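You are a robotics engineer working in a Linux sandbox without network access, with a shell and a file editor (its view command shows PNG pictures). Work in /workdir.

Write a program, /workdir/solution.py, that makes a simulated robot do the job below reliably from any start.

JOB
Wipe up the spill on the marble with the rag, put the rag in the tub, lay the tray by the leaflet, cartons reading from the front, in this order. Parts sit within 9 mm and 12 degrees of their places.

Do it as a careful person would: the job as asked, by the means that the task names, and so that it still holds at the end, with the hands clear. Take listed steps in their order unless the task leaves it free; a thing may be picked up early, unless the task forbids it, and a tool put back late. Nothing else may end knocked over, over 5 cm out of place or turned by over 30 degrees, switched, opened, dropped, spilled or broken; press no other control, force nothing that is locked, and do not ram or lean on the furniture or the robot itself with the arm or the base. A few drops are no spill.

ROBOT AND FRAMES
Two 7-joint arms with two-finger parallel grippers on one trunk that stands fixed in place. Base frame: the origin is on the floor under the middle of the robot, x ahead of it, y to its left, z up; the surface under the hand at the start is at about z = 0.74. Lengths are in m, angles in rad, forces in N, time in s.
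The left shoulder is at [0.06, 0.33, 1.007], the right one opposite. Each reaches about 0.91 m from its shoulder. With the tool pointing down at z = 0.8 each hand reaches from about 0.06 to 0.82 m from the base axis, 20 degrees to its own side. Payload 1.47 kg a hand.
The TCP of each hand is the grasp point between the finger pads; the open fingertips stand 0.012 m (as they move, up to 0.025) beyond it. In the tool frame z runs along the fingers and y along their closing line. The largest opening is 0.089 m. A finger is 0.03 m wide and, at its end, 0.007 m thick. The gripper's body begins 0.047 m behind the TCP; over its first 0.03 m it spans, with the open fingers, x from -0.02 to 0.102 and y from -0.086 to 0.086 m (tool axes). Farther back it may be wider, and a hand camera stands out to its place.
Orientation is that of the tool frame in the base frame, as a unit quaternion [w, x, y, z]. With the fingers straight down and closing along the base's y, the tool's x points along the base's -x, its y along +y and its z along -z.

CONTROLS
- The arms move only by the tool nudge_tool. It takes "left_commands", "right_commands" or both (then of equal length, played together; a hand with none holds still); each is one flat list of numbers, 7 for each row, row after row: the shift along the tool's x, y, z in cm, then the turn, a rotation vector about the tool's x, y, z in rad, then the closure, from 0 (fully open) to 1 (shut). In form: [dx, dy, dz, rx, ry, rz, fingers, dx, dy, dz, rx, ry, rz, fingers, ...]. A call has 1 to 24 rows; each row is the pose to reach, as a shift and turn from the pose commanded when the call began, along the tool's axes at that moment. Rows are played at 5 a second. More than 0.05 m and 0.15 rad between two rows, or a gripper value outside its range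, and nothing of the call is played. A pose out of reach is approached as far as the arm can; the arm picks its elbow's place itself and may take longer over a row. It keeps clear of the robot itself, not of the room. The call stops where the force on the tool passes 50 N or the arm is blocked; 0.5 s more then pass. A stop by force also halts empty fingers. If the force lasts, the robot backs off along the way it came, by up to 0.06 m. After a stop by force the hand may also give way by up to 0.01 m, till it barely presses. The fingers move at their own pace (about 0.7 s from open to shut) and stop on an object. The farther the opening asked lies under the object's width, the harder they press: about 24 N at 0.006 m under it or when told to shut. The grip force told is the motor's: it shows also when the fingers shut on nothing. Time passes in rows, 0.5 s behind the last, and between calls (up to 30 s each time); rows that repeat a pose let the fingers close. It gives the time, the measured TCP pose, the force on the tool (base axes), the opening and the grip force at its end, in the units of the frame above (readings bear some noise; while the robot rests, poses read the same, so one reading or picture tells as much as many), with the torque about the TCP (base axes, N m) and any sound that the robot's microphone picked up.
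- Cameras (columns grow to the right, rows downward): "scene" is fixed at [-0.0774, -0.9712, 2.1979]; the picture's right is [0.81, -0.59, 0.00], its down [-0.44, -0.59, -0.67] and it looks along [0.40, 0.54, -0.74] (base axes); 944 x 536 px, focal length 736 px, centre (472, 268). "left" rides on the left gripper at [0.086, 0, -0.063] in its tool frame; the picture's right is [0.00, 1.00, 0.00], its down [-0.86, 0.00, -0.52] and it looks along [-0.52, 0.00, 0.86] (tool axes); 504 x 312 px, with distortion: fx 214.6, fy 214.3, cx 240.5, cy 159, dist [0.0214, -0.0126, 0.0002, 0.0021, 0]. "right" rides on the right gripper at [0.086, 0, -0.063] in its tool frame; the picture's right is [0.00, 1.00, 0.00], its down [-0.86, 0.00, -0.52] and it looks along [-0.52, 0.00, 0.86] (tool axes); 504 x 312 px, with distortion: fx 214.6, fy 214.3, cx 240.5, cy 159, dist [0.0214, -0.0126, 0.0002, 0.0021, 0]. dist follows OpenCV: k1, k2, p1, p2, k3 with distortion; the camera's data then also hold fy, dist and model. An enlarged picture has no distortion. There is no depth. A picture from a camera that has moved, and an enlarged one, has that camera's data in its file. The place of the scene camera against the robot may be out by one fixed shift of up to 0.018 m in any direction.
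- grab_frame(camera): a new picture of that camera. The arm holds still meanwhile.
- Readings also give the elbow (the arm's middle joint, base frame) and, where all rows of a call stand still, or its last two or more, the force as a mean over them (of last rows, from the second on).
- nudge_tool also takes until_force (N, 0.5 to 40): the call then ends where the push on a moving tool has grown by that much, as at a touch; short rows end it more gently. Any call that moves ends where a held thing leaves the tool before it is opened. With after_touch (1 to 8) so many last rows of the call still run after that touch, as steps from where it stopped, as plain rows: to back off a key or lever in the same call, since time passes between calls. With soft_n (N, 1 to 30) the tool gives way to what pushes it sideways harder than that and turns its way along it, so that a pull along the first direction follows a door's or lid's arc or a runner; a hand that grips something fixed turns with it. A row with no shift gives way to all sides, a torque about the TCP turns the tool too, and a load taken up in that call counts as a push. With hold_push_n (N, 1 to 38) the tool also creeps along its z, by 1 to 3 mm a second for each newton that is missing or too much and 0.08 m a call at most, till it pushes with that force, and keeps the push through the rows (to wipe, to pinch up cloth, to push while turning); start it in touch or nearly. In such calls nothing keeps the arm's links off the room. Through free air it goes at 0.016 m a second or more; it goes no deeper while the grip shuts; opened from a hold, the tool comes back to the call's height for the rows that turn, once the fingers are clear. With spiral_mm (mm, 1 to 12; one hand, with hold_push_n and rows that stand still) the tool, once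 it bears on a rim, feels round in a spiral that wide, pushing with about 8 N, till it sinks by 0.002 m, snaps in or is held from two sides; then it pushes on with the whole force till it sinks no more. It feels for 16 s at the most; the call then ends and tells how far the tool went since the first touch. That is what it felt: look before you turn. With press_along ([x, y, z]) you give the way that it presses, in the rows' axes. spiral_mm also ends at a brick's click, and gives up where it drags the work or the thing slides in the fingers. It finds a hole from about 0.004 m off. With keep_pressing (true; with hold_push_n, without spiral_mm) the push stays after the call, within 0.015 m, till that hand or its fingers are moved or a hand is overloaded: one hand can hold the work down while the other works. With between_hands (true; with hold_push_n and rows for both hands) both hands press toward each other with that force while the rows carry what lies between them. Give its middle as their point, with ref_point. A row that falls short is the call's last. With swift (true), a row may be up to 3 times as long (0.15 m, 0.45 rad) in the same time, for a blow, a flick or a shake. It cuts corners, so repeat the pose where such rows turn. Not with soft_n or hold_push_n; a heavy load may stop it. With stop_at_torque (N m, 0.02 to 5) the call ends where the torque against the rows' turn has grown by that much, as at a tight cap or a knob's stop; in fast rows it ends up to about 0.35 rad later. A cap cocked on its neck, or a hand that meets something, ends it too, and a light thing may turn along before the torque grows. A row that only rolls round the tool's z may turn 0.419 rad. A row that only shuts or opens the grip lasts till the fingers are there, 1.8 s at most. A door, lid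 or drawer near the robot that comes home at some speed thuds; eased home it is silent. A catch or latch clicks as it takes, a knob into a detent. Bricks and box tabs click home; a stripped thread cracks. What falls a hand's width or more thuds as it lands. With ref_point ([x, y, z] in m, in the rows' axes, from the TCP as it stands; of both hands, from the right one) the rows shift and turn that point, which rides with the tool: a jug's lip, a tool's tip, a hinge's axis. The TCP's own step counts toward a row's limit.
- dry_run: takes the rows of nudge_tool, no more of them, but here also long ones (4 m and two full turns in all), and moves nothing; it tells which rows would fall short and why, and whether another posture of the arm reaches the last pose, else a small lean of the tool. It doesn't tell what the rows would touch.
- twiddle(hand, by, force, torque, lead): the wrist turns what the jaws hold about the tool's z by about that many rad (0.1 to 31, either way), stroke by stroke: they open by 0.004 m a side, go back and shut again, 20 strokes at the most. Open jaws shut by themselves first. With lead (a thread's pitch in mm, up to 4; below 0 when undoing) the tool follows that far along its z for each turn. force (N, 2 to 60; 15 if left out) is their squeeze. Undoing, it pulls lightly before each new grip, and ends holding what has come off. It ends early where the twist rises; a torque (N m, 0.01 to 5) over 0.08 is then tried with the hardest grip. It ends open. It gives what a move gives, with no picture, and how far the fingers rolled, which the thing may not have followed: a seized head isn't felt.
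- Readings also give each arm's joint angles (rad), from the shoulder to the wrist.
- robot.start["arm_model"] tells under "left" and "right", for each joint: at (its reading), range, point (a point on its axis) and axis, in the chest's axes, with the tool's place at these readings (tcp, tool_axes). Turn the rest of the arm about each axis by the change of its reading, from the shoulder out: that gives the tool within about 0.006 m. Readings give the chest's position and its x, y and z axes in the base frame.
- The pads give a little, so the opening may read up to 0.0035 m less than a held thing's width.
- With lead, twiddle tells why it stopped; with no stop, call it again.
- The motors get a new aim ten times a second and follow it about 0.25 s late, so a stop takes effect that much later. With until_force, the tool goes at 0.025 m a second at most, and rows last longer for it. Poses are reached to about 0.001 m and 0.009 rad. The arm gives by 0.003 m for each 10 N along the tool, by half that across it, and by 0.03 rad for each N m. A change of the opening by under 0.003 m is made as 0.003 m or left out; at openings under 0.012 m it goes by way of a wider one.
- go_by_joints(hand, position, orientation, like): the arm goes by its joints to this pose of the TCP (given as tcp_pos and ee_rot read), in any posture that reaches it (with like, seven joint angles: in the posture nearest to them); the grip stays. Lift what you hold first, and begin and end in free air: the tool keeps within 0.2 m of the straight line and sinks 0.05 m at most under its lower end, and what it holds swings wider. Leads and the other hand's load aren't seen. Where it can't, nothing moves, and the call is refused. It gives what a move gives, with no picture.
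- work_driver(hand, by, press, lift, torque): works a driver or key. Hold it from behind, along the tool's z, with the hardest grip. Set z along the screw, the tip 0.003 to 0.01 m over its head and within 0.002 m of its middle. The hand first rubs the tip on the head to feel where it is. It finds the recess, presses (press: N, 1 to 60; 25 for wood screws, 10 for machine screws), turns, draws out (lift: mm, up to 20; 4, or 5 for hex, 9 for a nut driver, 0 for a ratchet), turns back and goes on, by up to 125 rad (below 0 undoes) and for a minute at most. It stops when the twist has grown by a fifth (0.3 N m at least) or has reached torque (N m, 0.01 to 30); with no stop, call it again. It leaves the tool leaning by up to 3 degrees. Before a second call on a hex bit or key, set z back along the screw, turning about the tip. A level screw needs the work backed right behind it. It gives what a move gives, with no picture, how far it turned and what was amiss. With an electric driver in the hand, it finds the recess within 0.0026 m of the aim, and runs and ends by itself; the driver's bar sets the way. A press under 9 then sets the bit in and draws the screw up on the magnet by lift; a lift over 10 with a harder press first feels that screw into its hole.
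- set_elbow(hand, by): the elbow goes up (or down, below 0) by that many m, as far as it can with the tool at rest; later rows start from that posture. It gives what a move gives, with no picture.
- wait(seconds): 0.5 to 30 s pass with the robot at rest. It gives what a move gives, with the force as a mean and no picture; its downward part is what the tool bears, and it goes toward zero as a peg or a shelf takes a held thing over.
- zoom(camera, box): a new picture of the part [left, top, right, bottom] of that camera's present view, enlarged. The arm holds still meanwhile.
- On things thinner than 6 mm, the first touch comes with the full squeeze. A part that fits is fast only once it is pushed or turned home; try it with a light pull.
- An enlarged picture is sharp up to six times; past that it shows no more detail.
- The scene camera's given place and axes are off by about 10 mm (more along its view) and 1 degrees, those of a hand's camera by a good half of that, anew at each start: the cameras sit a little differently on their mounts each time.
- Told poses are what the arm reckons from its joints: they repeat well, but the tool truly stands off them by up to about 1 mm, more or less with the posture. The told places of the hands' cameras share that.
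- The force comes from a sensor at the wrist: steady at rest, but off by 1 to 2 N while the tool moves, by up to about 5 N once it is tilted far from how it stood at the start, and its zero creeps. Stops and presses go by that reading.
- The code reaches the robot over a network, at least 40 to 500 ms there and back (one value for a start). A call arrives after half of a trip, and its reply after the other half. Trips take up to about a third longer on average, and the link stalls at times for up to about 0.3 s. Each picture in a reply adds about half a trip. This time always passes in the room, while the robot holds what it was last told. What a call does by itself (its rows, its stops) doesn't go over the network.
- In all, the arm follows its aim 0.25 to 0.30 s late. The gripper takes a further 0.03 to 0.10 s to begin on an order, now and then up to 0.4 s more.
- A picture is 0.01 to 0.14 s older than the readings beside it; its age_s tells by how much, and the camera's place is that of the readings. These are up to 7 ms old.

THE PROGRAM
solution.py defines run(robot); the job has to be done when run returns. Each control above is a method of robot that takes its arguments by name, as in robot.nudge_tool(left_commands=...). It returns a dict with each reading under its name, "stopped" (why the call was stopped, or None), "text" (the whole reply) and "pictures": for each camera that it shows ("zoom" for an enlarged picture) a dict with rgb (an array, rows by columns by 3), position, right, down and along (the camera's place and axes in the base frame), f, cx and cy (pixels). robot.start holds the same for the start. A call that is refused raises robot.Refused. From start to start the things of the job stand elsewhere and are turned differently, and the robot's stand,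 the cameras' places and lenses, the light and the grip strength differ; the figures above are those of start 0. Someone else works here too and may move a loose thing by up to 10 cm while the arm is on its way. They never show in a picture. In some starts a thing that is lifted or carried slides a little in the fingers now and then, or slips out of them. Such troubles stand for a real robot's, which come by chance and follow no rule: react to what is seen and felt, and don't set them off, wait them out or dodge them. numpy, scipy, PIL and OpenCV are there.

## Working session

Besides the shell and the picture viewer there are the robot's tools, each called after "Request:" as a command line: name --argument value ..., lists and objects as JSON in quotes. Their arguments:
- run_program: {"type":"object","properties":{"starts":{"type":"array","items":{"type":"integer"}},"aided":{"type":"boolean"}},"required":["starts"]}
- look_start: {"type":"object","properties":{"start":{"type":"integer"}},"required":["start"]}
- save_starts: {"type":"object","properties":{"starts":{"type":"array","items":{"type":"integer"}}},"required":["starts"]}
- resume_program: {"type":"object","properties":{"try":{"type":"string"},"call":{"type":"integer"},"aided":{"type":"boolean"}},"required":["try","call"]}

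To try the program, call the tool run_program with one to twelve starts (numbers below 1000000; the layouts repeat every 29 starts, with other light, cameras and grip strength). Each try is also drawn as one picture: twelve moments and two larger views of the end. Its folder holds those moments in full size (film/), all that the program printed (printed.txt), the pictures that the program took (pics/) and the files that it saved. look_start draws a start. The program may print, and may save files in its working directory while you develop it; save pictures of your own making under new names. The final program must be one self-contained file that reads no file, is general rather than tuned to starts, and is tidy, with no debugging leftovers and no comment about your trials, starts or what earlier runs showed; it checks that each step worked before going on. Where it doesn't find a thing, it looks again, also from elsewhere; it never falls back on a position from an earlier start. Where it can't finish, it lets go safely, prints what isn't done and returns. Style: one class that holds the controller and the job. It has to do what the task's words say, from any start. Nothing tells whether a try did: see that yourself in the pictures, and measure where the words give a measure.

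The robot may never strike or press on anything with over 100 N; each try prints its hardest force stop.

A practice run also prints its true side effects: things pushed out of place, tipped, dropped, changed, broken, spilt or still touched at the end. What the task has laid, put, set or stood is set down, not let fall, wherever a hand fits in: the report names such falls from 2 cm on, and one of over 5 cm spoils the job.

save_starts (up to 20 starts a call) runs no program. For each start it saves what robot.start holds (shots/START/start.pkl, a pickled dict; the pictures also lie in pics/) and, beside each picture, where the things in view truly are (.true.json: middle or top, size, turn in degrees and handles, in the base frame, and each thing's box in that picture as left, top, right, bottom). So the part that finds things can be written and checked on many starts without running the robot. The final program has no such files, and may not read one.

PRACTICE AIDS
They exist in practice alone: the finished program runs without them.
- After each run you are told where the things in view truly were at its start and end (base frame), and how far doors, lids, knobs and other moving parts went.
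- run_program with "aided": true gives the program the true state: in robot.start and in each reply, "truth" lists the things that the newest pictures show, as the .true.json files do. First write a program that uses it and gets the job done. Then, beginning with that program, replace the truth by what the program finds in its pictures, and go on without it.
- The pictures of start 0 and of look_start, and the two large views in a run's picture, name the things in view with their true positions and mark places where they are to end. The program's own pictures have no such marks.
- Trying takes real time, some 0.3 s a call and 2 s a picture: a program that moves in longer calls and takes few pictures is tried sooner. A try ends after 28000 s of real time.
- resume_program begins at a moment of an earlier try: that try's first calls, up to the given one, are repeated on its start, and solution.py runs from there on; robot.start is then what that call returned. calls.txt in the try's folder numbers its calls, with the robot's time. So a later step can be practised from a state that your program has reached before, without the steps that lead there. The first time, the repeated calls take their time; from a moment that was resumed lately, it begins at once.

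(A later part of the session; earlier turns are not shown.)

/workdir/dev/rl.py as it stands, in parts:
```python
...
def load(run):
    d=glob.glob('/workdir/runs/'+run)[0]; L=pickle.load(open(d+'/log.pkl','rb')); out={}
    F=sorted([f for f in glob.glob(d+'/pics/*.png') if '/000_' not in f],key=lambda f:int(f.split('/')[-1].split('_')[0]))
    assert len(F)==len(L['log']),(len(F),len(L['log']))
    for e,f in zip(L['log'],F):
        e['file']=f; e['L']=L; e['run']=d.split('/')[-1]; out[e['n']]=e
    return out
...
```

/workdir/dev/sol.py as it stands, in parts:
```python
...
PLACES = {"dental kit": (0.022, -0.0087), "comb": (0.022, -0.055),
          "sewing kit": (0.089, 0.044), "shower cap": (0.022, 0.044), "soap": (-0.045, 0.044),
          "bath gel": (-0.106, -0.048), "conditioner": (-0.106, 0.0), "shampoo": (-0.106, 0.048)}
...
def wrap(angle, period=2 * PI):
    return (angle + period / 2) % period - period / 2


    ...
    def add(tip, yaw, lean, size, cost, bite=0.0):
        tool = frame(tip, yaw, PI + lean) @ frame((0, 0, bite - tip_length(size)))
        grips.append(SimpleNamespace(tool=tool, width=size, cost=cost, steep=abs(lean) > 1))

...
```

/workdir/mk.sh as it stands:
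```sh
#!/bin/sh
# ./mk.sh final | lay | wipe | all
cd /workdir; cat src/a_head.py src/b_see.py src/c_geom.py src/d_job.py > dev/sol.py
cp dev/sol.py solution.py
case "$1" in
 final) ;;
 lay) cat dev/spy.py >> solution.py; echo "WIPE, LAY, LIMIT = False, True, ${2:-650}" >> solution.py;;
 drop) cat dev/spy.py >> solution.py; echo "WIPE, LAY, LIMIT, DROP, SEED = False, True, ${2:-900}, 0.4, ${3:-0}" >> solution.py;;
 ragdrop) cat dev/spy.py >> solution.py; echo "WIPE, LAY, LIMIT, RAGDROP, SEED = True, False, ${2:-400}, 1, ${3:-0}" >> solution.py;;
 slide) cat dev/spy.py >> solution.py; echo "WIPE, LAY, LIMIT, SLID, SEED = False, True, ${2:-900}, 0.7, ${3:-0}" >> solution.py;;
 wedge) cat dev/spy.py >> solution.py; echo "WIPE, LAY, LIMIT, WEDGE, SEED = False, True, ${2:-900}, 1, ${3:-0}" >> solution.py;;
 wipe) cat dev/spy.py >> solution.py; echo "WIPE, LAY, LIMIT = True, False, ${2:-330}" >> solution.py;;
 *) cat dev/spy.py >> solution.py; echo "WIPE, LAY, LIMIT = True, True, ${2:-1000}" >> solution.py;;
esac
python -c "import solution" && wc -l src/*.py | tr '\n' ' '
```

```bash
cd /workdir && cut -c1-170 runs/028_start137/spy.txt | grep -e DRAG -e 'tray at' -e 'pick ' -e 'dental kit at' -e 'shampoo at' -e touch -e STOP -e SOUND | sed -n '1,62p'
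```

```text
[18 479s r26]   locate left shampoo at [ 0.68  -0.144] err [ 1.8 -7.6] 0.0 tilt 78 LYING PROPPED z 0.751/0.760 tilt 90
[34 508s r47]   locate right dental kit at [ 0.585 -0.065] err [-0.3 -0.4] -0.6 tilt 0
[42 523s r59]   locate right tray at [ 0.627 -0.054] err [ 0.7 -2. ] -0.5 tilt 0
[44 525s r62]   locate right tray at [ 0.627 -0.054] err [ 0.7 -2. ] -0.5 tilt 0
[46 528s r65]   locate right tray at [ 0.627 -0.054] err [ 0.7 -1.7] -0.5 tilt 0
[47 528s r67]   locate right dental kit at [ 0.585 -0.066] err [ 0.3 -0.7] -0.6 tilt 0
[47 528s r67] DRAG dental kit None
[50 532s r76] pick sewing kit right [ 0.638 -0.159  0.775  3.815  0.25 ] -> [0.454 0.04  0.772 3.142 0.25 ] cost 2.2
[56 545s r83]   touch 2.0 above aim z 0.7768 [0.3, -0.2, 0.9]
[62 555s r91]   touch 10.5 above aim z 0.7743 [0.2, -0.6, 1.0]
[71 567s r102]   locate right tray at [ 0.627 -0.054] err [ 1. -1.] -0.5 tilt 0
[72 567s r103]   locate right dental kit at [ 0.586 -0.066] err [ 0.7 -1.3] -0.6 tilt 0
[72 567s r104] DRAG dental kit None
[75 571s r109] pick shower cap right [ 0.619 -0.095  0.776  3.237  0.45 ] -> [ 0.43  -0.08   0.773  3.142  0.45 ] cost 1.4
[87 591s r122]   touch 10.1 above aim z 0.7754 [0.2, -0.6, 0.1]
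[96 602s r133]   locate right tray at [ 0.627 -0.054] err [ 0.8 -1. ] -0.5 tilt 0
[97 602s r135]   locate right dental kit at [ 0.585 -0.066] err [ 0.2 -1.2] -0.6 tilt 0
[102 612s r142] pick soap right [ 0.653 -0.04   0.775  3.18   0.25 ] -> [0.5   0.154 0.772 4.712 0.25 ] cost 0.1
[115 634s r159]   touch 8.4 above aim z 0.7722 [0.4, 0.3, 0.3]
[123 649s r171]   locate left tray at [ 0.627 -0.052] err [1.  1.2] -0.3 tilt 0
[124 649s r173]   locate left dental kit at [ 0.587 -0.064] err [1.5 1.3] -0.3 tilt 0
[124 649s r173] DRAG dental kit ('left', array([ 0.595, -0.064,  0.788,  3.142,  0.25 ]), array([ 0.009, -0.012,  0.   ,  0.   ,  0.   ]))
[129 660s r179]   touch 6.2 above aim z 0.7886 [-0.3, -0.1, 0.2]
[134 667s r187]   locate left tray at [ 0.627 -0.052] err [0.8 0.7] -0.2 tilt 0
[135 667s r188]   locate left dental kit at [ 0.593 -0.074] err [1.  0.9] 0.4 tilt 0
[135 667s r188] DRAG dental kit ('left', array([ 0.593, -0.074,  0.785,  3.142, -0.   ]), array([ 0.015, -0.003,  0.   ,  0.   ,  0.   ]))
[140 678s r194]   touch 6.2 above aim z 0.7856 [-0.5, 0.1, 0.4]
[145 685s r201]   locate left tray at [ 0.627 -0.052] err [0.7 1.3] -0.3 tilt 0
[146 685s r202]   locate left dental kit at [ 0.605 -0.077] err [1.9 1.4] 0.1 tilt 0
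[146 685s r203] pick dental kit left [ 0.61  -0.051  0.779  1.381  0.45 ] -> [ 0.619 -0.046  0.779  1.392  0.45 ] cost 0.4
[158 704s r216]   touch 7.3 above aim z 0.7778 [-0.1, -0.4, 0.2]
[163 712s r223]   locate left tray at [ 0.627 -0.052] err [0.7 1. ] -0.2 tilt 0
[164 712s r225]   locate left dental kit at [ 0.615 -0.072] err [1.8 1.9] 0.5 tilt 0
[166 715s r228]   locate left tray at [ 0.627 -0.052] err [0.7 0.9] -0.2 tilt 0
[167 715s r230] pick comb left [ 0.561 -0.043  0.774  1.394 -0.   ] -> [ 0.571 -0.049  0.774  1.392 -0.   ] cost 4.6
[173 726s r238]   touch 2.4 above aim z 0.7769 [-1.3, 0.4, -0.3]
[179 735s r246]   locate left tray at [ 0.632 -0.053] err [1.1 0.8] -0.2 tilt 0
[180 735s r247] pick comb left [ 0.567 -0.044  0.774  1.392 -0.   ] -> [ 0.577 -0.05   0.774  1.393 -0.   ] cost 4.6
[186 746s r254]   touch 3.9 above aim z 0.7784 [-0.5, 0.1, 0.0]
[193 755s r262]   locate left shampoo at [ 0.654 -0.146] err [0.7 1.1] 0.0 tilt 90 LYING PROPPED z 0.754/0.755 tilt 90
[193 755s r262]   locate left tray at [ 0.631 -0.053] err [1.4 0.3] 0.1 tilt 0
[194 755s r264] pick comb left [ 0.567 -0.037  0.777  1.397  0.25 ] -> [ 0.577 -0.044  0.777  1.398  0.25 ] cost 4.9
[200 766s r269]   touch 4.7 above aim z 0.7821 [-0.6, 0.0, 0.2]
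[205 773s r275]   touch 2.6 above aim z 0.7840 [-0.4, -0.4, 0.2]
[210 781s r282]   locate left tray at [ 0.632 -0.053] err [1.6 0.6] 0.3 tilt 0
[217 789s r291]   locate left shampoo at [ 0.656 -0.147] err [1.8 1.6] 0.0 tilt 90 LYING PROPPED z 0.754/0.755 tilt 90
[217 789s r293] pick shampoo right [ 0.655 -0.145  0.773  1.849 -0.   ] -> [ 0.418  0.12   0.77   3.142 -0.   ] cost 2.7
[232 820s r312]   touch 7.8 above aim z 0.7696 [0.3, 0.7, 0.5]
[238 827s r319]   locate right shampoo at [0.423 0.118] err [ 0.7 -1.6] 0.0 tilt 90 LYING PROPPED z 0.751/0.751 tilt 90
[241 830s r323] pick sewing kit right [ 0.463  0.039  0.769  1.558 -0.   ] -> [ 0.66  -0.149  0.772  2.972 -0.   ] cost 0.8
[255 855s r339]   touch 8.6 above aim z 0.7726 [0.5, 0.1, 0.8]
[260 862s r344]   locate right tray at [ 0.631 -0.055] err [ 1.2 -1. ] -0.2 tilt 0
[265 867s r349] pick shower cap right [ 0.436 -0.08   0.772  3.101  0.25 ] -> [ 0.665 -0.083  0.775  2.963  0.25 ] cost 1.9
[272 879s r357] pick shower cap right [ 0.436 -0.08   0.772  3.101  0.25 ] -> [ 0.665 -0.083  0.775  2.963  0.25 ] cost 1.9
[283 897s r369]   touch 1.5 above aim z 0.7805 [0.0, 0.0, 0.1]
[288 904s r374]   locate right tray at [ 0.631 -0.055] err [ 1.  -1.3] -0.2 tilt 0
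[293 912s r381] pick soap left [0.496 0.16  0.772 3.144 0.245] -> [ 0.677 -0.018  0.775  2.963  0.25 ] cost 1.5
[305 932s r394]   touch 9.2 above aim z 0.7762 [-0.5, -0.2, 0.5]
[310 939s r400]   locate left tray at [ 0.632 -0.053] err [1.6 1. ] 0.2 tilt 0
[313 942s r404]   locate left tray at [ 0.632 -0.053] err [1.7 0.9] 0.3 tilt 0
[316 945s r408]   locate left tray at [ 0.632 -0.053] err [1.5 0.5] 0.3 tilt 0
[317 945s r410] pick conditioner left [0.649 0.051 0.79  3.142 0.25 ] -> [0.645 0.051 0.79  3.147 0.25 ] cost 0.1
```

```bash
cd /workdir && grep -h "DROPPED" runs/*/printed.txt | sort | uniq -c | tr '\n' ';'; echo; python - <<'E'
import glob,pickle,collections,sys
sys.path.insert(0,'dev')
for f in sorted(glob.glob('runs/0[12]*/log.pkl')):
    try: L=pickle.load(open(f,'rb'))['log']
    except Exception as e: continue
    m=collections.defaultdict(set)
    for e in L:
        for n,t in e['truth'].items():
            if ('carton' in n or 'bottle' in n) and (t.get('tilt') or 0)>8 and not (e.get('held') and n.startswith(e['held']['name'])): m[n].add(t['tilt'])
    if m: print(f.split('/')[1],{k:sorted(v) for k,v in m.items()})
E
```

```text
      3 DROPPED bath gel;      3 DROPPED comb;      3 DROPPED conditioner;      2 DROPPED dental kit;     16 DROPPED rag;      2 DROPPED sewing kit;      3 DROPPED shampoo;      3 DROPPED shower cap;      2 DROPPED soap;
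017_start0 {'conditioner bottle': [90]}
018_start14 {'shower cap carton': [21], 'shampoo bottle': [90]}
018_start15 {'conditioner bottle': [90], 'shampoo bottle': [90, 91]}
018_start18 {'conditioner bottle': [89]}
018_start2 {'bath gel bottle': [89]}
018_start3 {'shower cap carton': [30], 'bath gel bottle': [90], 'conditioner bottle': [89], 'shampoo bottle': [90]}
018_start6 {'sewing kit carton': [24], 'soap carton': [13]}
022_start69 {'conditioner bottle': [90]}
026_start117 {'soap carton': [16, 17]}
026_start131 {'shampoo bottle': [90]}
028_start137 {'shampoo bottle': [77, 78, 79, 90]}
```

```bash
cd /workdir && ./mk.sh final; awk 'length>120{print FNR": "$0}' solution.py; cat > dev/chk.py <<'E'
"""paste 'start: tray x y yaw; dental x y yaw; comb; soap; cap; sewing; shampoo x y z; cond; gel' lines on stdin"""
import sys,numpy as np
sys.path.insert(0,'/workdir/dev')
from sol import PLACES,wrap
N=['dental kit','comb','soap','shower cap','sewing kit','shampoo','conditioner','bath gel']
for l in sys.stdin:
    if ':' not in l: continue
    s,r=l.split(':'); R=[[float(x) for x in p.split()] for p in r.split(';')]
    yaw=np.radians(-90+wrap(R[0][2]+90,180)); c,sn=np.cos(yaw),np.sin(yaw); d=[];t=[]
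    for n,p in zip(N,R[1:]):
        x,y=p[0]-R[0][0],p[1]-R[0][1]; d.append(1000*np.hypot(c*x+sn*y-PLACES[n][0],c*y-sn*x-PLACES[n][1]))
        if len(p)>2: t.append(abs(wrap(p[2]-np.degrees(yaw),360)))
    print(s,'worst %.1f mm %.0f deg'%(max(d),max(t)),N[int(np.argmax(d))])
E
```

```text
  244 src/a_head.py   334 src/b_see.py   250 src/c_geom.py   872 src/d_job.py  1700 total 1369:                                                 pose=inside, origin=grasp, lift=max(0.034, slide + 0.004), points=points)
```

Request:
run_program --starts '[194,195,196,197,198,199,200,201,202,203,205,206]'

```text
start 194: the program ran to its end; ended at 568 s after 319 calls; force stops 0; side effects: none; picture: runs/029_start194/film.png
truly, at the start (base frame, m): rag middle [0.558, -0.302, 0.751], its own corners [[0.521, -0.237, 0.743], [0.513, -0.254, 0.745], [0.494, -0.254, 0.743], [0.511, -0.241, 0.758]], 30% lying open; tub top [0.728, -0.35, 0.744], turned -90.0 degrees; guest tray middle [0.633, 0.081, 0.748], turned -82.0 degrees; dental kit carton middle [0.498, 0.408, 0.749], turned -111.0 degrees; comb carton middle [0.592, 0.399, 0.749], turned -93.0 degrees; soap carton middle [0.74, 0.501, 0.749], turned -87.0 degrees; shower cap carton middle [0.734, 0.293, 0.749], turned -102.0 degrees; sewing kit carton middle [0.758, 0.39, 0.749], turned -21.0 degrees; shampoo bottle middle [0.78, -0.045, 0.769], turned -97.0 degrees; conditioner bottle middle [0.535, -0.145, 0.769], turned 36.0 degrees; bath gel bottle middle [0.727, -0.176, 0.769], turned -38.0 degrees; tub middle [0.728, -0.35, 0.76], turned -90.0 degrees
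truly, at the end (base frame, m): rag middle [0.73, -0.355, 0.764], its own corners [[0.702, -0.333, 0.747], [0.691, -0.322, 0.747], [0.667, -0.312, 0.752], [0.684, -0.303, 0.753]], 23% lying open; tub top [0.728, -0.35, 0.744], turned -90.0 degrees; guest tray middle [0.633, 0.081, 0.748], turned -82.0 degrees; dental kit carton middle [0.628, 0.061, 0.752], turned -83.0 degrees; comb carton middle [0.58, 0.052, 0.752], turned -83.0 degrees; soap carton middle [0.672, 0.131, 0.752], turned -83.0 degrees; shower cap carton middle [0.679, 0.064, 0.752], turned -81.0 degrees; sewing kit carton middle [0.688, -0.002, 0.752], turned -82.0 degrees; shampoo bottle middle [0.666, 0.193, 0.772], turned -179.0 degrees; conditioner bottle middle [0.619, 0.187, 0.772], turned 33.0 degrees; bath gel bottle middle [0.57, 0.179, 0.772], turned 39.0 degrees
done: finding the things
done: wiping up the spill
done: putting the rag in the tub
the dental kit is in its place
the comb is in its place
the sewing kit is in its place
the shower cap is in its place
the soap is in its place
the bath gel is in its place
the conditioner is in its place
the shampoo is in its place
done: laying the tray

start 195: the program ran to its end; ended at 609 s after 358 calls; force stops 0; side effects: none; picture: runs/029_start195/film.png
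truly, at the start (base frame, m): rag middle [0.558, -0.302, 0.751], its own corners [[0.521, -0.237, 0.743], [0.513, -0.254, 0.745], [0.494, -0.254, 0.743], [0.511, -0.241, 0.758]], 30% lying open; tub top [0.728, -0.35, 0.744], turned -90.0 degrees; guest tray middle [0.64, 0.095, 0.748], turned -82.0 degrees; dental kit carton middle [0.443, 0.409, 0.749], turned -55.0 degrees; comb carton middle [0.595, 0.372, 0.749], turned -79.0 degrees; soap carton middle [0.785, 0.362, 0.749], turned -54.0 degrees; shower cap carton middle [0.684, 0.311, 0.749], turned -80.0 degrees; sewing kit carton middle [0.69, 0.412, 0.749], turned -71.0 degrees; shampoo bottle middle [0.697, -0.155, 0.769], turned 107.0 degrees; conditioner bottle middle [0.632, -0.105, 0.769], turned -35.0 degrees; bath gel bottle middle [0.783, 0.195, 0.769], turned 50.0 degrees
truly, at the end (base frame, m): rag middle [0.73, -0.354, 0.764], its own corners [[0.702, -0.333, 0.747], [0.692, -0.32, 0.747], [0.668, -0.31, 0.751], [0.684, -0.301, 0.752]], 24% lying open; tub top [0.728, -0.35, 0.744], turned -90.0 degrees; guest tray middle [0.64, 0.095, 0.748], turned -82.0 degrees; dental kit carton middle [0.635, 0.075, 0.752], turned -83.0 degrees; comb carton middle [0.59, 0.065, 0.752], turned -82.0 degrees; soap carton middle [0.677, 0.144, 0.752], turned -82.0 degrees; shower cap carton middle [0.687, 0.078, 0.752], turned -82.0 degrees; sewing kit carton middle [0.696, 0.01, 0.752], turned -82.0 degrees; shampoo bottle middle [0.674, 0.206, 0.772], turned 64.0 degrees; conditioner bottle middle [0.626, 0.2, 0.772], turned -46.0 degrees; bath gel bottle middle [0.579, 0.193, 0.772], turned -13.0 degrees
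done: finding the things
done: wiping up the spill
done: putting the rag in the tub
the dental kit is in its place
the comb is in its place
the sewing kit is in its place
the shower cap slipped out of the hand
the shower cap is in its place
the soap is in its place
the bath gel is in its place
the conditioner slipped out of the hand
the conditioner is in its place
the shampoo is in its place
done: laying the tray

start 196: the program ran to its end; ended at 624 s after 373 calls; force stops 0; side effects: none; picture: runs/029_start196/film.png
truly, at the start (base frame, m): rag middle [0.558, -0.252, 0.751], its own corners [[0.521, -0.187, 0.743], [0.513, -0.204, 0.745], [0.494, -0.204, 0.743], [0.511, -0.191, 0.758]], 30% lying open; tub top [0.728, -0.3, 0.744], turned -90.0 degrees; guest tray middle [0.559, 0.157, 0.748], turned 135.0 degrees; dental kit carton middle [0.491, 0.46, 0.749], turned -91.0 degrees; comb carton middle [0.584, 0.437, 0.749], turned -86.0 degrees; soap carton middle [0.791, 0.421, 0.749], turned -114.0 degrees; shower cap carton middle [0.7, 0.368, 0.749], turned -86.0 degrees; sewing kit carton middle [0.679, 0.475, 0.749], turned 34.0 degrees; shampoo bottle middle [0.541, -0.039, 0.769], turned 70.0 degrees; conditioner bottle middle [0.776, -0.046, 0.769], turned 50.0 degrees; bath gel bottle middle [0.617, -0.037, 0.769], turned 107.0 degrees; tub middle [0.728, -0.3, 0.76], turned -90.0 degrees
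truly, at the end (base frame, m): rag middle [0.731, -0.3, 0.764], its own corners [[0.706, -0.279, 0.747], [0.695, -0.259, 0.747], [0.671, -0.256, 0.747], [0.687, -0.246, 0.751]], 24% lying open; tub top [0.728, -0.3, 0.744], turned -90.0 degrees; guest tray middle [0.559, 0.221, 0.748], turned 91.0 degrees; dental kit carton middle [0.55, 0.199, 0.752], turned -89.0 degrees; comb carton middle [0.505, 0.198, 0.752], turned -89.0 degrees; soap carton middle [0.603, 0.265, 0.752], turned -89.0 degrees; shower cap carton middle [0.603, 0.199, 0.752], turned -89.0 degrees; sewing kit carton middle [0.604, 0.129, 0.752], turned -89.0 degrees; shampoo bottle middle [0.606, 0.327, 0.772], turned 64.0 degrees; conditioner bottle middle [0.558, 0.327, 0.772], turned -18.0 degrees; bath gel bottle middle [0.51, 0.325, 0.772], turned 97.0 degrees
done: finding the things
done: wiping up the spill
done: putting the rag in the tub
the dental kit is in its place
the comb is in its place
the sewing kit is in its place
the shower cap slipped out of the hand
the shower cap is in its place
the soap is in its place
the bath gel is in its place
the conditioner is in its place
the shampoo is in its place
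done: laying the tray

start 197: the program ran to its end; ended at 473 s after 296 calls; force stops 0; side effects: none; picture: runs/029_start197/film.png
truly, at the start (base frame, m): rag middle [0.558, -0.302, 0.751], its own corners [[0.521, -0.237, 0.743], [0.513, -0.254, 0.745], [0.494, -0.254, 0.743], [0.511, -0.241, 0.758]], 30% lying open; tub top [0.728, -0.35, 0.744], turned -90.0 degrees; guest tray middle [0.57, 0.121, 0.748], turned -88.0 degrees; dental kit carton middle [0.428, 0.407, 0.749], turned -111.0 degrees; comb carton middle [0.541, 0.424, 0.749], turned -89.0 degrees; soap carton middle [0.775, 0.485, 0.749], turned -77.0 degrees; shower cap carton middle [0.714, 0.201, 0.749], turned -77.0 degrees; sewing kit carton middle [0.675, 0.404, 0.749], turned -137.0 degrees; shampoo bottle middle [0.583, -0.133, 0.769], turned -122.0 degrees; conditioner bottle middle [0.792, 0.222, 0.769], turned -8.0 degrees; bath gel bottle middle [0.791, -0.207, 0.769], turned 95.0 degrees
truly, at the end (base frame, m): rag middle [0.731, -0.349, 0.765], its own corners [[0.708, -0.327, 0.747], [0.698, -0.31, 0.746], [0.671, -0.304, 0.747], [0.687, -0.295, 0.749]], 23% lying open; tub top [0.728, -0.35, 0.744], turned -90.0 degrees; guest tray middle [0.57, 0.121, 0.748], turned -88.0 degrees; dental kit carton middle [0.563, 0.098, 0.752], turned -88.0 degrees; comb carton middle [0.516, 0.097, 0.752], turned -87.0 degrees; soap carton middle [0.611, 0.167, 0.752], turned -87.0 degrees; shower cap carton middle [0.614, 0.1, 0.752], turned -88.0 degrees; sewing kit carton middle [0.617, 0.033, 0.752], turned -88.0 degrees; shampoo bottle middle [0.612, 0.228, 0.772], turned -89.0 degrees; conditioner bottle middle [0.567, 0.227, 0.772], turned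 4.0 degrees; bath gel bottle middle [0.517, 0.223, 0.772], turned 168.0 degrees
done: finding the things
done: wiping up the spill
done: putting the rag in the tub
the dental kit is in its place
the comb is in its place
the sewing kit is in its place
the shower cap is in its place
the soap is in its place
the bath gel is in its place
the conditioner is in its place
the shampoo is in its place
done: laying the tray

start 198: the program ran to its end; ended at 468 s after 312 calls; force stops 0; side effects: none; picture: runs/029_start198/film.png
truly, at the start (base frame, m): rag middle [0.558, -0.352, 0.751], its own corners [[0.521, -0.287, 0.743], [0.513, -0.304, 0.745], [0.494, -0.304, 0.743], [0.511, -0.291, 0.758]], 30% lying open; tub top [0.728, -0.4, 0.744], turned -90.0 degrees; guest tray middle [0.611, 0.079, 0.748], turned 173.0 degrees; dental kit carton middle [0.478, 0.336, 0.749], turned 92.0 degrees; comb carton middle [0.55, 0.306, 0.749], turned -86.0 degrees; soap carton middle [0.705, 0.425, 0.749], turned -50.0 degrees; shower cap carton middle [0.634, 0.294, 0.749], turned -111.0 degrees; sewing kit carton middle [0.748, 0.323, 0.749], turned -70.0 degrees; shampoo bottle middle [0.648, -0.075, 0.769], turned -98.0 degrees; conditioner bottle middle [0.759, -0.127, 0.769], turned 174.0 degrees; bath gel bottle middle [0.662, -0.235, 0.769], turned 13.0 degrees
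truly, at the end (base frame, m): rag middle [0.731, -0.398, 0.764], its own corners [[0.709, -0.378, 0.747], [0.699, -0.356, 0.746], [0.671, -0.35, 0.747], [0.688, -0.342, 0.751]], 23% lying open; tub top [0.728, -0.4, 0.744], turned -90.0 degrees; guest tray middle [0.537, 0.017, 0.748], turned -89.0 degrees; dental kit carton middle [0.531, -0.005, 0.752], turned -89.0 degrees; comb carton middle [0.483, -0.007, 0.752], turned -89.0 degrees; soap carton middle [0.581, 0.063, 0.752], turned -89.0 degrees; shower cap carton middle [0.582, -0.005, 0.752], turned -89.0 degrees; sewing kit carton middle [0.582, -0.074, 0.752], turned -89.0 degrees; shampoo bottle middle [0.586, 0.123, 0.772], turned -68.0 degrees; conditioner bottle middle [0.536, 0.123, 0.772], turned 165.0 degrees; bath gel bottle middle [0.487, 0.122, 0.772], turned 5.0 degrees
done: finding the things
done: wiping up the spill
done: putting the rag in the tub
the dental kit is in its place
the comb is in its place
the sewing kit is in its place
the shower cap is in its place
the soap is in its place
the bath gel is in its place
the conditioner is in its place
the shampoo is in its place
done: laying the tray

start 199: the program ran to its end; ended at 577 s after 385 calls; force stops 0; side effects: none; picture: runs/029_start199/film.png
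truly, at the start (base frame, m): rag middle [0.558, -0.302, 0.751], its own corners [[0.521, -0.237, 0.743], [0.513, -0.254, 0.745], [0.494, -0.254, 0.743], [0.511, -0.241, 0.758]], 30% lying open; tub top [0.728, -0.35, 0.744], turned -90.0 degrees; guest tray middle [0.634, 0.126, 0.748], turned -87.0 degrees; dental kit carton middle [0.475, 0.363, 0.749], turned -80.0 degrees; comb carton middle [0.57, 0.425, 0.749], turned -84.0 degrees; soap carton middle [0.666, 0.511, 0.749], turned -69.0 degrees; shower cap carton middle [0.646, 0.336, 0.749], turned -89.0 degrees; sewing kit carton middle [0.691, 0.42, 0.749], turned -41.0 degrees; shampoo bottle middle [0.716, -0.124, 0.769], turned 81.0 degrees; conditioner bottle middle [0.794, -0.022, 0.769], turned 43.0 degrees; bath gel bottle middle [0.582, -0.084, 0.769], turned -70.0 degrees
truly, at the end (base frame, m): guest tray middle [0.634, 0.126, 0.748], turned -87.0 degrees; dental kit carton middle [0.626, 0.103, 0.752], turned -87.0 degrees; comb carton middle [0.58, 0.101, 0.752], turned -88.0 degrees; soap carton middle [0.675, 0.173, 0.752], turned -86.0 degrees; shower cap carton middle [0.678, 0.104, 0.752], turned -86.0 degrees; sewing kit carton middle [0.687, 0.04, 0.752], turned -88.0 degrees; shampoo bottle middle [0.677, 0.236, 0.772], turned -2.0 degrees; conditioner bottle middle [0.627, 0.231, 0.772], turned -24.0 degrees; bath gel bottle middle [0.58, 0.229, 0.772], turned -79.0 degrees
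done: finding the things
done: wiping up the spill
done: putting the rag in the tub
the dental kit is in its place
the comb is in its place
the sewing kit is in its place
the shower cap is in its place
the soap is in its place
the bath gel is in its place
the conditioner is in its place
the shampoo slipped out of the hand
the shampoo is in its place
the dental kit is in its place
done: laying the tray

start 200: the program ran to its end; ended at 489 s after 306 calls; force stops 0; side effects: none; picture: runs/029_start200/film.png
truly, at the start (base frame, m): rag middle [0.558, -0.402, 0.751], its own corners [[0.521, -0.338, 0.743], [0.513, -0.354, 0.745], [0.494, -0.355, 0.743], [0.511, -0.342, 0.758]], 30% lying open; tub top [0.728, -0.45, 0.744], turned -90.0 degrees; guest tray middle [0.603, 0.022, 0.748], turned -85.0 degrees; dental kit carton middle [0.451, 0.301, 0.749], turned -106.0 degrees; comb carton middle [0.533, 0.301, 0.749], turned -91.0 degrees; soap carton middle [0.671, 0.389, 0.749], turned -9.0 degrees; shower cap carton middle [0.762, 0.219, 0.749], turned -56.0 degrees; sewing kit carton middle [0.639, 0.294, 0.749], turned -92.0 degrees; shampoo bottle middle [0.639, -0.227, 0.769], turned -49.0 degrees; conditioner bottle middle [0.745, -0.231, 0.769], turned -133.0 degrees; bath gel bottle middle [0.804, -0.105, 0.769], turned -149.0 degrees; tub middle [0.728, -0.45, 0.76], turned -90.0 degrees
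truly, at the end (base frame, m): rag middle [0.731, -0.455, 0.765], its own corners [[0.7, -0.427, 0.747], [0.692, -0.422, 0.748], [0.667, -0.419, 0.748], [0.684, -0.407, 0.753]], 23% lying open; tub top [0.728, -0.45, 0.744], turned -90.0 degrees; guest tray middle [0.603, 0.022, 0.748], turned -85.0 degrees; dental kit carton middle [0.598, 0.001, 0.752], turned -85.0 degrees; comb carton middle [0.551, -0.008, 0.752], turned -85.0 degrees; soap carton middle [0.644, 0.07, 0.752], turned -85.0 degrees; shower cap carton middle [0.652, -0.001, 0.752], turned -84.0 degrees; sewing kit carton middle [0.656, -0.064, 0.752], turned -84.0 degrees; shampoo bottle middle [0.642, 0.132, 0.772], turned -53.0 degrees; conditioner bottle middle [0.594, 0.128, 0.772], turned -99.0 degrees; bath gel bottle middle [0.546, 0.12, 0.772], turned -73.0 degrees
done: finding the things
done: wiping up the spill
done: putting the rag in the tub
the dental kit is in its place
the comb is in its place
the sewing kit is in its place
the shower cap is in its place
the soap is in its place
the bath gel is in its place
the conditioner is in its place
the shampoo is in its place
done: laying the tray

start 201: the program ran to its end; ended at 565 s after 371 calls; force stops 0; side effects: none; picture: runs/029_start201/film.png
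truly, at the start (base frame, m): rag middle [0.608, -0.352, 0.751], its own corners [[0.571, -0.287, 0.743], [0.563, -0.304, 0.745], [0.544, -0.304, 0.743], [0.561, -0.291, 0.758]], 30% lying open; tub top [0.778, -0.4, 0.744], turned -90.0 degrees; guest tray middle [0.601, 0.084, 0.748], turned -22.0 degrees; dental kit carton middle [0.527, 0.336, 0.749], turned -89.0 degrees; comb carton middle [0.635, 0.33, 0.749], turned -90.0 degrees; soap carton middle [0.817, 0.342, 0.749], turned -111.0 degrees; shower cap carton middle [0.728, 0.273, 0.749], turned -99.0 degrees; sewing kit carton middle [0.701, 0.36, 0.749], turned -115.0 degrees; shampoo bottle middle [0.709, -0.129, 0.769], turned 125.0 degrees; conditioner bottle middle [0.816, -0.087, 0.769], turned -137.0 degrees; bath gel bottle middle [0.632, -0.153, 0.769], turned 148.0 degrees
truly, at the end (base frame, m): rag middle [0.782, -0.407, 0.764], its own corners [[0.76, -0.378, 0.746], [0.748, -0.369, 0.747], [0.721, -0.363, 0.747], [0.737, -0.355, 0.751]], 24% lying open; tub top [0.778, -0.4, 0.744], turned -90.0 degrees; guest tray middle [0.602, 0.069, 0.748], turned -90.0 degrees; dental kit carton middle [0.594, 0.047, 0.752], turned -90.0 degrees; comb carton middle [0.549, 0.046, 0.752], turned -89.0 degrees; soap carton middle [0.646, 0.114, 0.752], turned -89.0 degrees; shower cap carton middle [0.648, 0.047, 0.752], turned -89.0 degrees; sewing kit carton middle [0.648, -0.022, 0.752], turned -89.0 degrees; shampoo bottle middle [0.65, 0.176, 0.772], turned 115.0 degrees; conditioner bottle middle [0.601, 0.175, 0.772], turned -66.0 degrees; bath gel bottle middle [0.554, 0.174, 0.772], turned 126.0 degrees
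done: finding the things
done: wiping up the spill
done: putting the rag in the tub
the dental kit is in its place
the comb is in its place
the sewing kit is in its place
the shower cap is in its place
the soap slipped out of the hand
the soap is in its place
the bath gel slipped out of the hand
the bath gel is in its place
the conditioner is in its place
the shampoo is in its place
done: laying the tray

start 202: the program ran to its end; ended at 449 s after 302 calls; force stops 0; side effects: none; picture: runs/029_start202/film.png
truly, at the start (base frame, m): rag middle [0.558, -0.302, 0.751], its own corners [[0.521, -0.237, 0.743], [0.513, -0.254, 0.745], [0.494, -0.254, 0.743], [0.511, -0.241, 0.758]], 30% lying open; tub top [0.728, -0.35, 0.744], turned -90.0 degrees; guest tray middle [0.614, 0.075, 0.748], turned -100.0 degrees; dental kit carton middle [0.435, 0.373, 0.749], turned -67.0 degrees; comb carton middle [0.586, 0.449, 0.749], turned -96.0 degrees; soap carton middle [0.812, 0.407, 0.749], turned -106.0 degrees; shower cap carton middle [0.768, 0.301, 0.749], turned -105.0 degrees; sewing kit carton middle [0.678, 0.403, 0.749], turned -86.0 degrees; shampoo bottle middle [0.782, 0.043, 0.769], turned -172.0 degrees; conditioner bottle middle [0.782, 0.156, 0.769], turned 46.0 degrees; bath gel bottle middle [0.587, -0.122, 0.769], turned 99.0 degrees
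truly, at the end (base frame, m): rag middle [0.731, -0.353, 0.765], its own corners [[0.705, -0.332, 0.747], [0.696, -0.317, 0.747], [0.669, -0.311, 0.747], [0.686, -0.302, 0.75]], 23% lying open; tub top [0.728, -0.35, 0.744], turned -90.0 degrees; guest tray middle [0.614, 0.075, 0.748], turned -100.0 degrees; dental kit carton middle [0.601, 0.054, 0.752], turned -100.0 degrees; comb carton middle [0.557, 0.061, 0.752], turned -99.0 degrees; soap carton middle [0.665, 0.111, 0.752], turned -99.0 degrees; shower cap carton middle [0.655, 0.045, 0.752], turned -99.0 degrees; sewing kit carton middle [0.643, -0.021, 0.752], turned -99.0 degrees; shampoo bottle middle [0.678, 0.172, 0.772], turned 109.0 degrees; conditioner bottle middle [0.631, 0.178, 0.772], turned 27.0 degrees; bath gel bottle middle [0.584, 0.187, 0.772], turned 120.0 degrees
done: finding the things
done: wiping up the spill
done: putting the rag in the tub
the dental kit is in its place
the comb is in its place
the sewing kit is in its place
the shower cap is in its place
the soap is in its place
the bath gel is in its place
the conditioner is in its place
the shampoo is in its place
done: laying the tray

start 203: the program ran to its end; ended at 582 s after 359 calls; force stops 0; side effects: none; picture: runs/029_start203/film.png
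truly, at the start (base frame, m): rag middle [0.558, -0.302, 0.751], its own corners [[0.521, -0.237, 0.743], [0.513, -0.254, 0.745], [0.494, -0.254, 0.743], [0.511, -0.241, 0.758]], 30% lying open; tub top [0.728, -0.35, 0.744], turned -90.0 degrees; guest tray middle [0.599, 0.097, 0.748], turned -80.0 degrees; dental kit carton middle [0.454, 0.406, 0.749], turned -102.0 degrees; comb carton middle [0.56, 0.385, 0.749], turned -86.0 degrees; soap carton middle [0.778, 0.484, 0.749], turned 116.0 degrees; shower cap carton middle [0.664, 0.344, 0.749], turned -73.0 degrees; sewing kit carton middle [0.679, 0.44, 0.749], turned -52.0 degrees; shampoo bottle middle [0.672, -0.165, 0.769], turned -137.0 degrees; conditioner bottle middle [0.585, -0.106, 0.769], turned -84.0 degrees; bath gel bottle middle [0.68, -0.094, 0.769], turned 9.0 degrees
truly, at the end (base frame, m): rag middle [0.73, -0.356, 0.764], its own corners [[0.702, -0.334, 0.747], [0.691, -0.322, 0.747], [0.667, -0.316, 0.748], [0.683, -0.307, 0.751]], 24% lying open; tub top [0.728, -0.35, 0.744], turned -90.0 degrees; guest tray middle [0.599, 0.097, 0.748], turned -80.0 degrees; dental kit carton middle [0.595, 0.074, 0.752], turned -80.0 degrees; comb carton middle [0.55, 0.063, 0.752], turned -80.0 degrees; soap carton middle [0.636, 0.149, 0.752], turned -80.0 degrees; shower cap carton middle [0.648, 0.081, 0.752], turned -80.0 degrees; sewing kit carton middle [0.659, 0.016, 0.752], turned -80.0 degrees; shampoo bottle middle [0.629, 0.209, 0.772], turned -76.0 degrees; conditioner bottle middle [0.582, 0.201, 0.772], turned -83.0 degrees; bath gel bottle middle [0.535, 0.192, 0.772], turned 48.0 degrees
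done: finding the things
done: wiping up the spill
done: putting the rag in the tub
the dental kit is in its place
the comb is in its place
the sewing kit is in its place
the shower cap is in its place
the soap is in its place
the bath gel is in its place
the conditioner is in its place
the shampoo is in its place
done: laying the tray

start 205: the program ran to its end; ended at 513 s after 337 calls; force stops 0; side effects: none; picture: runs/029_start205/film.png
truly, at the start (base frame, m): rag middle [0.558, -0.352, 0.751], its own corners [[0.521, -0.287, 0.743], [0.513, -0.304, 0.745], [0.494, -0.304, 0.743], [0.511, -0.291, 0.758]], 30% lying open; tub top [0.728, -0.4, 0.744], turned -90.0 degrees; guest tray middle [0.599, 0.081, 0.748], turned -90.0 degrees; dental kit carton middle [0.451, 0.293, 0.749], turned -97.0 degrees; comb carton middle [0.548, 0.388, 0.749], turned -71.0 degrees; soap carton middle [0.737, 0.453, 0.749], turned -77.0 degrees; shower cap carton middle [0.673, 0.265, 0.749], turned -90.0 degrees; sewing kit carton middle [0.657, 0.336, 0.749], turned -89.0 degrees; shampoo bottle middle [0.501, -0.261, 0.769], turned -94.0 degrees; conditioner bottle middle [0.625, -0.179, 0.769], turned 114.0 degrees; bath gel bottle middle [0.683, -0.264, 0.769], turned 76.0 degrees; tub middle [0.728, -0.4, 0.76], turned -90.0 degrees
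truly, at the end (base frame, m): rag middle [0.732, -0.401, 0.763], its own corners [[0.706, -0.362, 0.747], [0.695, -0.357, 0.747], [0.672, -0.353, 0.747], [0.689, -0.341, 0.755]], 25% lying open; tub top [0.728, -0.4, 0.744], turned -90.0 degrees; guest tray middle [0.599, 0.081, 0.748], turned -90.0 degrees; dental kit carton middle [0.59, 0.058, 0.752], turned -91.0 degrees; comb carton middle [0.545, 0.058, 0.752], turned -90.0 degrees; soap carton middle [0.643, 0.124, 0.752], turned -90.0 degrees; shower cap carton middle [0.643, 0.057, 0.752], turned -90.0 degrees; sewing kit carton middle [0.643, -0.009, 0.752], turned -90.0 degrees; shampoo bottle middle [0.649, 0.185, 0.772], turned -24.0 degrees; conditioner bottle middle [0.601, 0.186, 0.772], turned 58.0 degrees; bath gel bottle middle [0.552, 0.188, 0.772], turned 125.0 degrees
done: finding the things
the conditioner slipped out of the hand
done: wiping up the spill
done: putting the rag in the tub
the dental kit is in its place
the comb is in its place
the sewing kit is in its place
the shower cap is in its place
the soap is in its place
the bath gel is in its place
the conditioner is in its place
the shampoo is in its place
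done: laying the tray

start 206: the program ran to its end; ended at 553 s after 314 calls; force stops 0; side effects: none; picture: runs/029_start206/film.png
truly, at the start (base frame, m): rag middle [0.558, -0.302, 0.751], its own corners [[0.521, -0.237, 0.743], [0.513, -0.254, 0.745], [0.494, -0.254, 0.743], [0.511, -0.241, 0.758]], 30% lying open; tub top [0.728, -0.35, 0.744], turned -90.0 degrees; guest tray middle [0.597, 0.093, 0.748], turned -83.0 degrees; dental kit carton middle [0.471, 0.381, 0.749], turned -59.0 degrees; comb carton middle [0.579, 0.367, 0.749], turned -98.0 degrees; soap carton middle [0.731, 0.482, 0.749], turned -115.0 degrees; shower cap carton middle [0.655, 0.3, 0.749], turned -109.0 degrees; sewing kit carton middle [0.683, 0.403, 0.749], turned -86.0 degrees; shampoo bottle middle [0.647, -0.139, 0.769], turned 106.0 degrees; conditioner bottle middle [0.696, -0.135, 0.769], turned -108.0 degrees; bath gel bottle middle [0.816, -0.188, 0.769], turned 80.0 degrees; leaflet middle [0.865, 0.217, 0.873], turned -93.0 degrees
truly, at the end (base frame, m): rag middle [0.73, -0.356, 0.764], its own corners [[0.698, -0.328, 0.747], [0.688, -0.329, 0.749], [0.667, -0.321, 0.751], [0.682, -0.309, 0.754]], 24% lying open; tub top [0.728, -0.35, 0.744], turned -90.0 degrees; guest tray middle [0.597, 0.093, 0.748], turned -83.0 degrees; dental kit carton middle [0.592, 0.07, 0.752], turned -83.0 degrees; comb carton middle [0.547, 0.064, 0.752], turned -83.0 degrees; soap carton middle [0.637, 0.142, 0.752], turned -83.0 degrees; shower cap carton middle [0.646, 0.075, 0.752], turned -83.0 degrees; sewing kit carton middle [0.652, 0.007, 0.752], turned -83.0 degrees; shampoo bottle middle [0.632, 0.203, 0.772], turned 143.0 degrees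; conditioner bottle middle [0.585, 0.2, 0.772], turned -69.0 degrees; bath gel bottle middle [0.54, 0.192, 0.772], turned 156.0 degrees
done: finding the things
done: wiping up the spill
done: putting the rag in the tub
the dental kit is in its place
the comb is in its place
the sewing kit is in its place
the shower cap is in its place
the soap is in its place
the bath gel is in its place
the conditioner is in its place
the shampoo is in its place
done: laying the tray
```

```bash
cd /workdir && cat dev/chk.py && cat > tmp/r029.txt <<'EOF'
194: .633 .081 -82; .628 .061 -83; .58 .052 -83; .672 .131 -83; .679 .064 -81; .688 -.002 -82; .666 .193; .619 .187; .57 .179
195: .64 .095 -82; .635 .075 -83; .59 .065 -82; .677 .144 -82; .687 .078 -82; .696 .01 -82; .674 .206; .626 .2; .579 .193
196: .559 .221 91; .55 .199 -89; .505 .198 -89; .603 .265 -89; .603 .199 -89; .604 .129 -89; .606 .327; .558 .327; .51 .325
197: .57 .121 -88; .563 .098 -88; .516 .097 -87; .611 .167 -87; .614 .1 -88; .617 .033 -88; .612 .228; .567 .227; .517 .223
198: .537 .017 -89; .531 -.005 -89; .483 -.007 -89; .581 .063 -89; .582 -.005 -89; .582 -.074 -89; .586 .123; .536 .123; .487 .122
199: .634 .126 -87; .626 .103 -87; .58 .101 -88; .675 .173 -86; .678 .104 -86; .687 .04 -88; .677 .236; .627 .231; .58 .229
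200: .603 .022 -85; .598 .001 -85; .551 -.008 -85; .644 .07 -85; .652 -.001 -84; .656 -.064 -84; .642 .132; .594 .128; .546 .12
201: .602 .069 -90; .594 .047 -90; .549 .046 -89; .646 .114 -89; .648 .047 -89; .648 -.022 -89; .65 .176; .601 .175; .554 .174
202: .614 .075 -100; .601 .054 -100; .557 .061 -99; .665 .111 -99; .655 .045 -99; .643 -.021 -99; .678 .172; .631 .178; .584 .187
203: .599 .097 -80; .595 .074 -80; .55 .063 -80; .636 .149 -80; .648 .081 -80; .659 .016 -80; .629 .209; .582 .201; .535 .192
205: .599 .081 -90; .59 .058 -91; .545 .058 -90; .643 .124 -90; .643 .057 -90; .643 -.009 -90; .649 .185; .601 .186; .552 .188
206: .597 .093 -83; .592 .07 -83; .547 .064 -83; .637 .142 -83; .646 .075 -83; .652 .007 -83; .632 .203; .585 .2; .54 .192
EOF
python3 dev/chk.py < tmp/r029.txt; ls; ls -d */ ; cat dev/pics.py
```

```text
"""paste 'start: tray x y yaw; dental x y yaw; comb; soap; cap; sewing; shampoo x y z; cond; gel' lines on stdin"""
import sys,numpy as np
sys.path.insert(0,'/workdir/dev')
from sol import PLACES,wrap
N=['dental kit','comb','soap','shower cap','sewing kit','shampoo','conditioner','bath gel']
for l in sys.stdin:
    if ':' not in l: continue
    s,r=l.split(':'); R=[[float(x) for x in p.split()] for p in r.split(';')]
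    yaw=np.radians(-90+wrap(R[0][2]+90,180)); c,sn=np.cos(yaw),np.sin(yaw); d=[];t=[]
    for n,p in zip(N,R[1:]):
        x,y=p[0]-R[0][0],p[1]-R[0][1]; d.append(1000*np.hypot(c*x+sn*y-PLACES[n][0],c*y-sn*x-PLACES[n][1]))
        if len(p)>2: t.append(abs(wrap(p[2]-np.degrees(yaw),360)))
    print(s,'worst %.1f mm %.0f deg'%(max(d),max(t)),N[int(np.argmax(d))])
194 worst 3.0 mm 1 deg dental kit
195 worst 3.0 mm 1 deg dental kit
196 worst 3.8 mm 0 deg sewing kit
197 worst 2.6 mm 1 deg bath gel
198 worst 3.0 mm 0 deg shampoo
199 worst 4.4 mm 1 deg sewing kit
200 worst 5.9 mm 1 deg shower cap
201 worst 2.8 mm 1 deg sewing kit
202 worst 2.1 mm 1 deg comb
203 worst 3.1 mm 0 deg comb
205 worst 2.8 mm 1 deg shampoo
206 worst 3.6 mm 0 deg bath gel
dev
mk.sh
pics
runs
shots
solution.py
src
start0
tmp
dev/
pics/
runs/
shots/
src/
start0/
tmp/
import sys,glob,cv2,numpy as np
run,a,b=sys.argv[1],int(sys.argv[2]),int(sys.argv[3]); zoom=len(sys.argv)>4
F=sorted(glob.glob(f'/workdir/runs/{run}/pics/*.png'),key=lambda f:int(f.split('/')[-1].split('_')[0]))
F=[f for f in F if a<=int(f.split('/')[-1].split('_')[0])<=b and (zoom or 'zoom' not in f)]
ims=[]
for f in F:
    im=cv2.resize(cv2.imread(f),(400,248),interpolation=cv2.INTER_AREA); im=(255*(im/255.)**0.8).astype(np.uint8); s=f.split('/')[-1][:-4]
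    cv2.putText(im,s,(4,16),0,0.55,(0,0,0),3); cv2.putText(im,s,(4,16),0,0.55,(0,255,255),1); ims.append(im)
while len(ims)%4: ims.append(ims[0]*0)
cv2.imwrite('/workdir/tmp/a.png',np.vstack([np.hstack(ims[i:i+4]) for i in range(0,len(ims),4)])); print(len(F))
```

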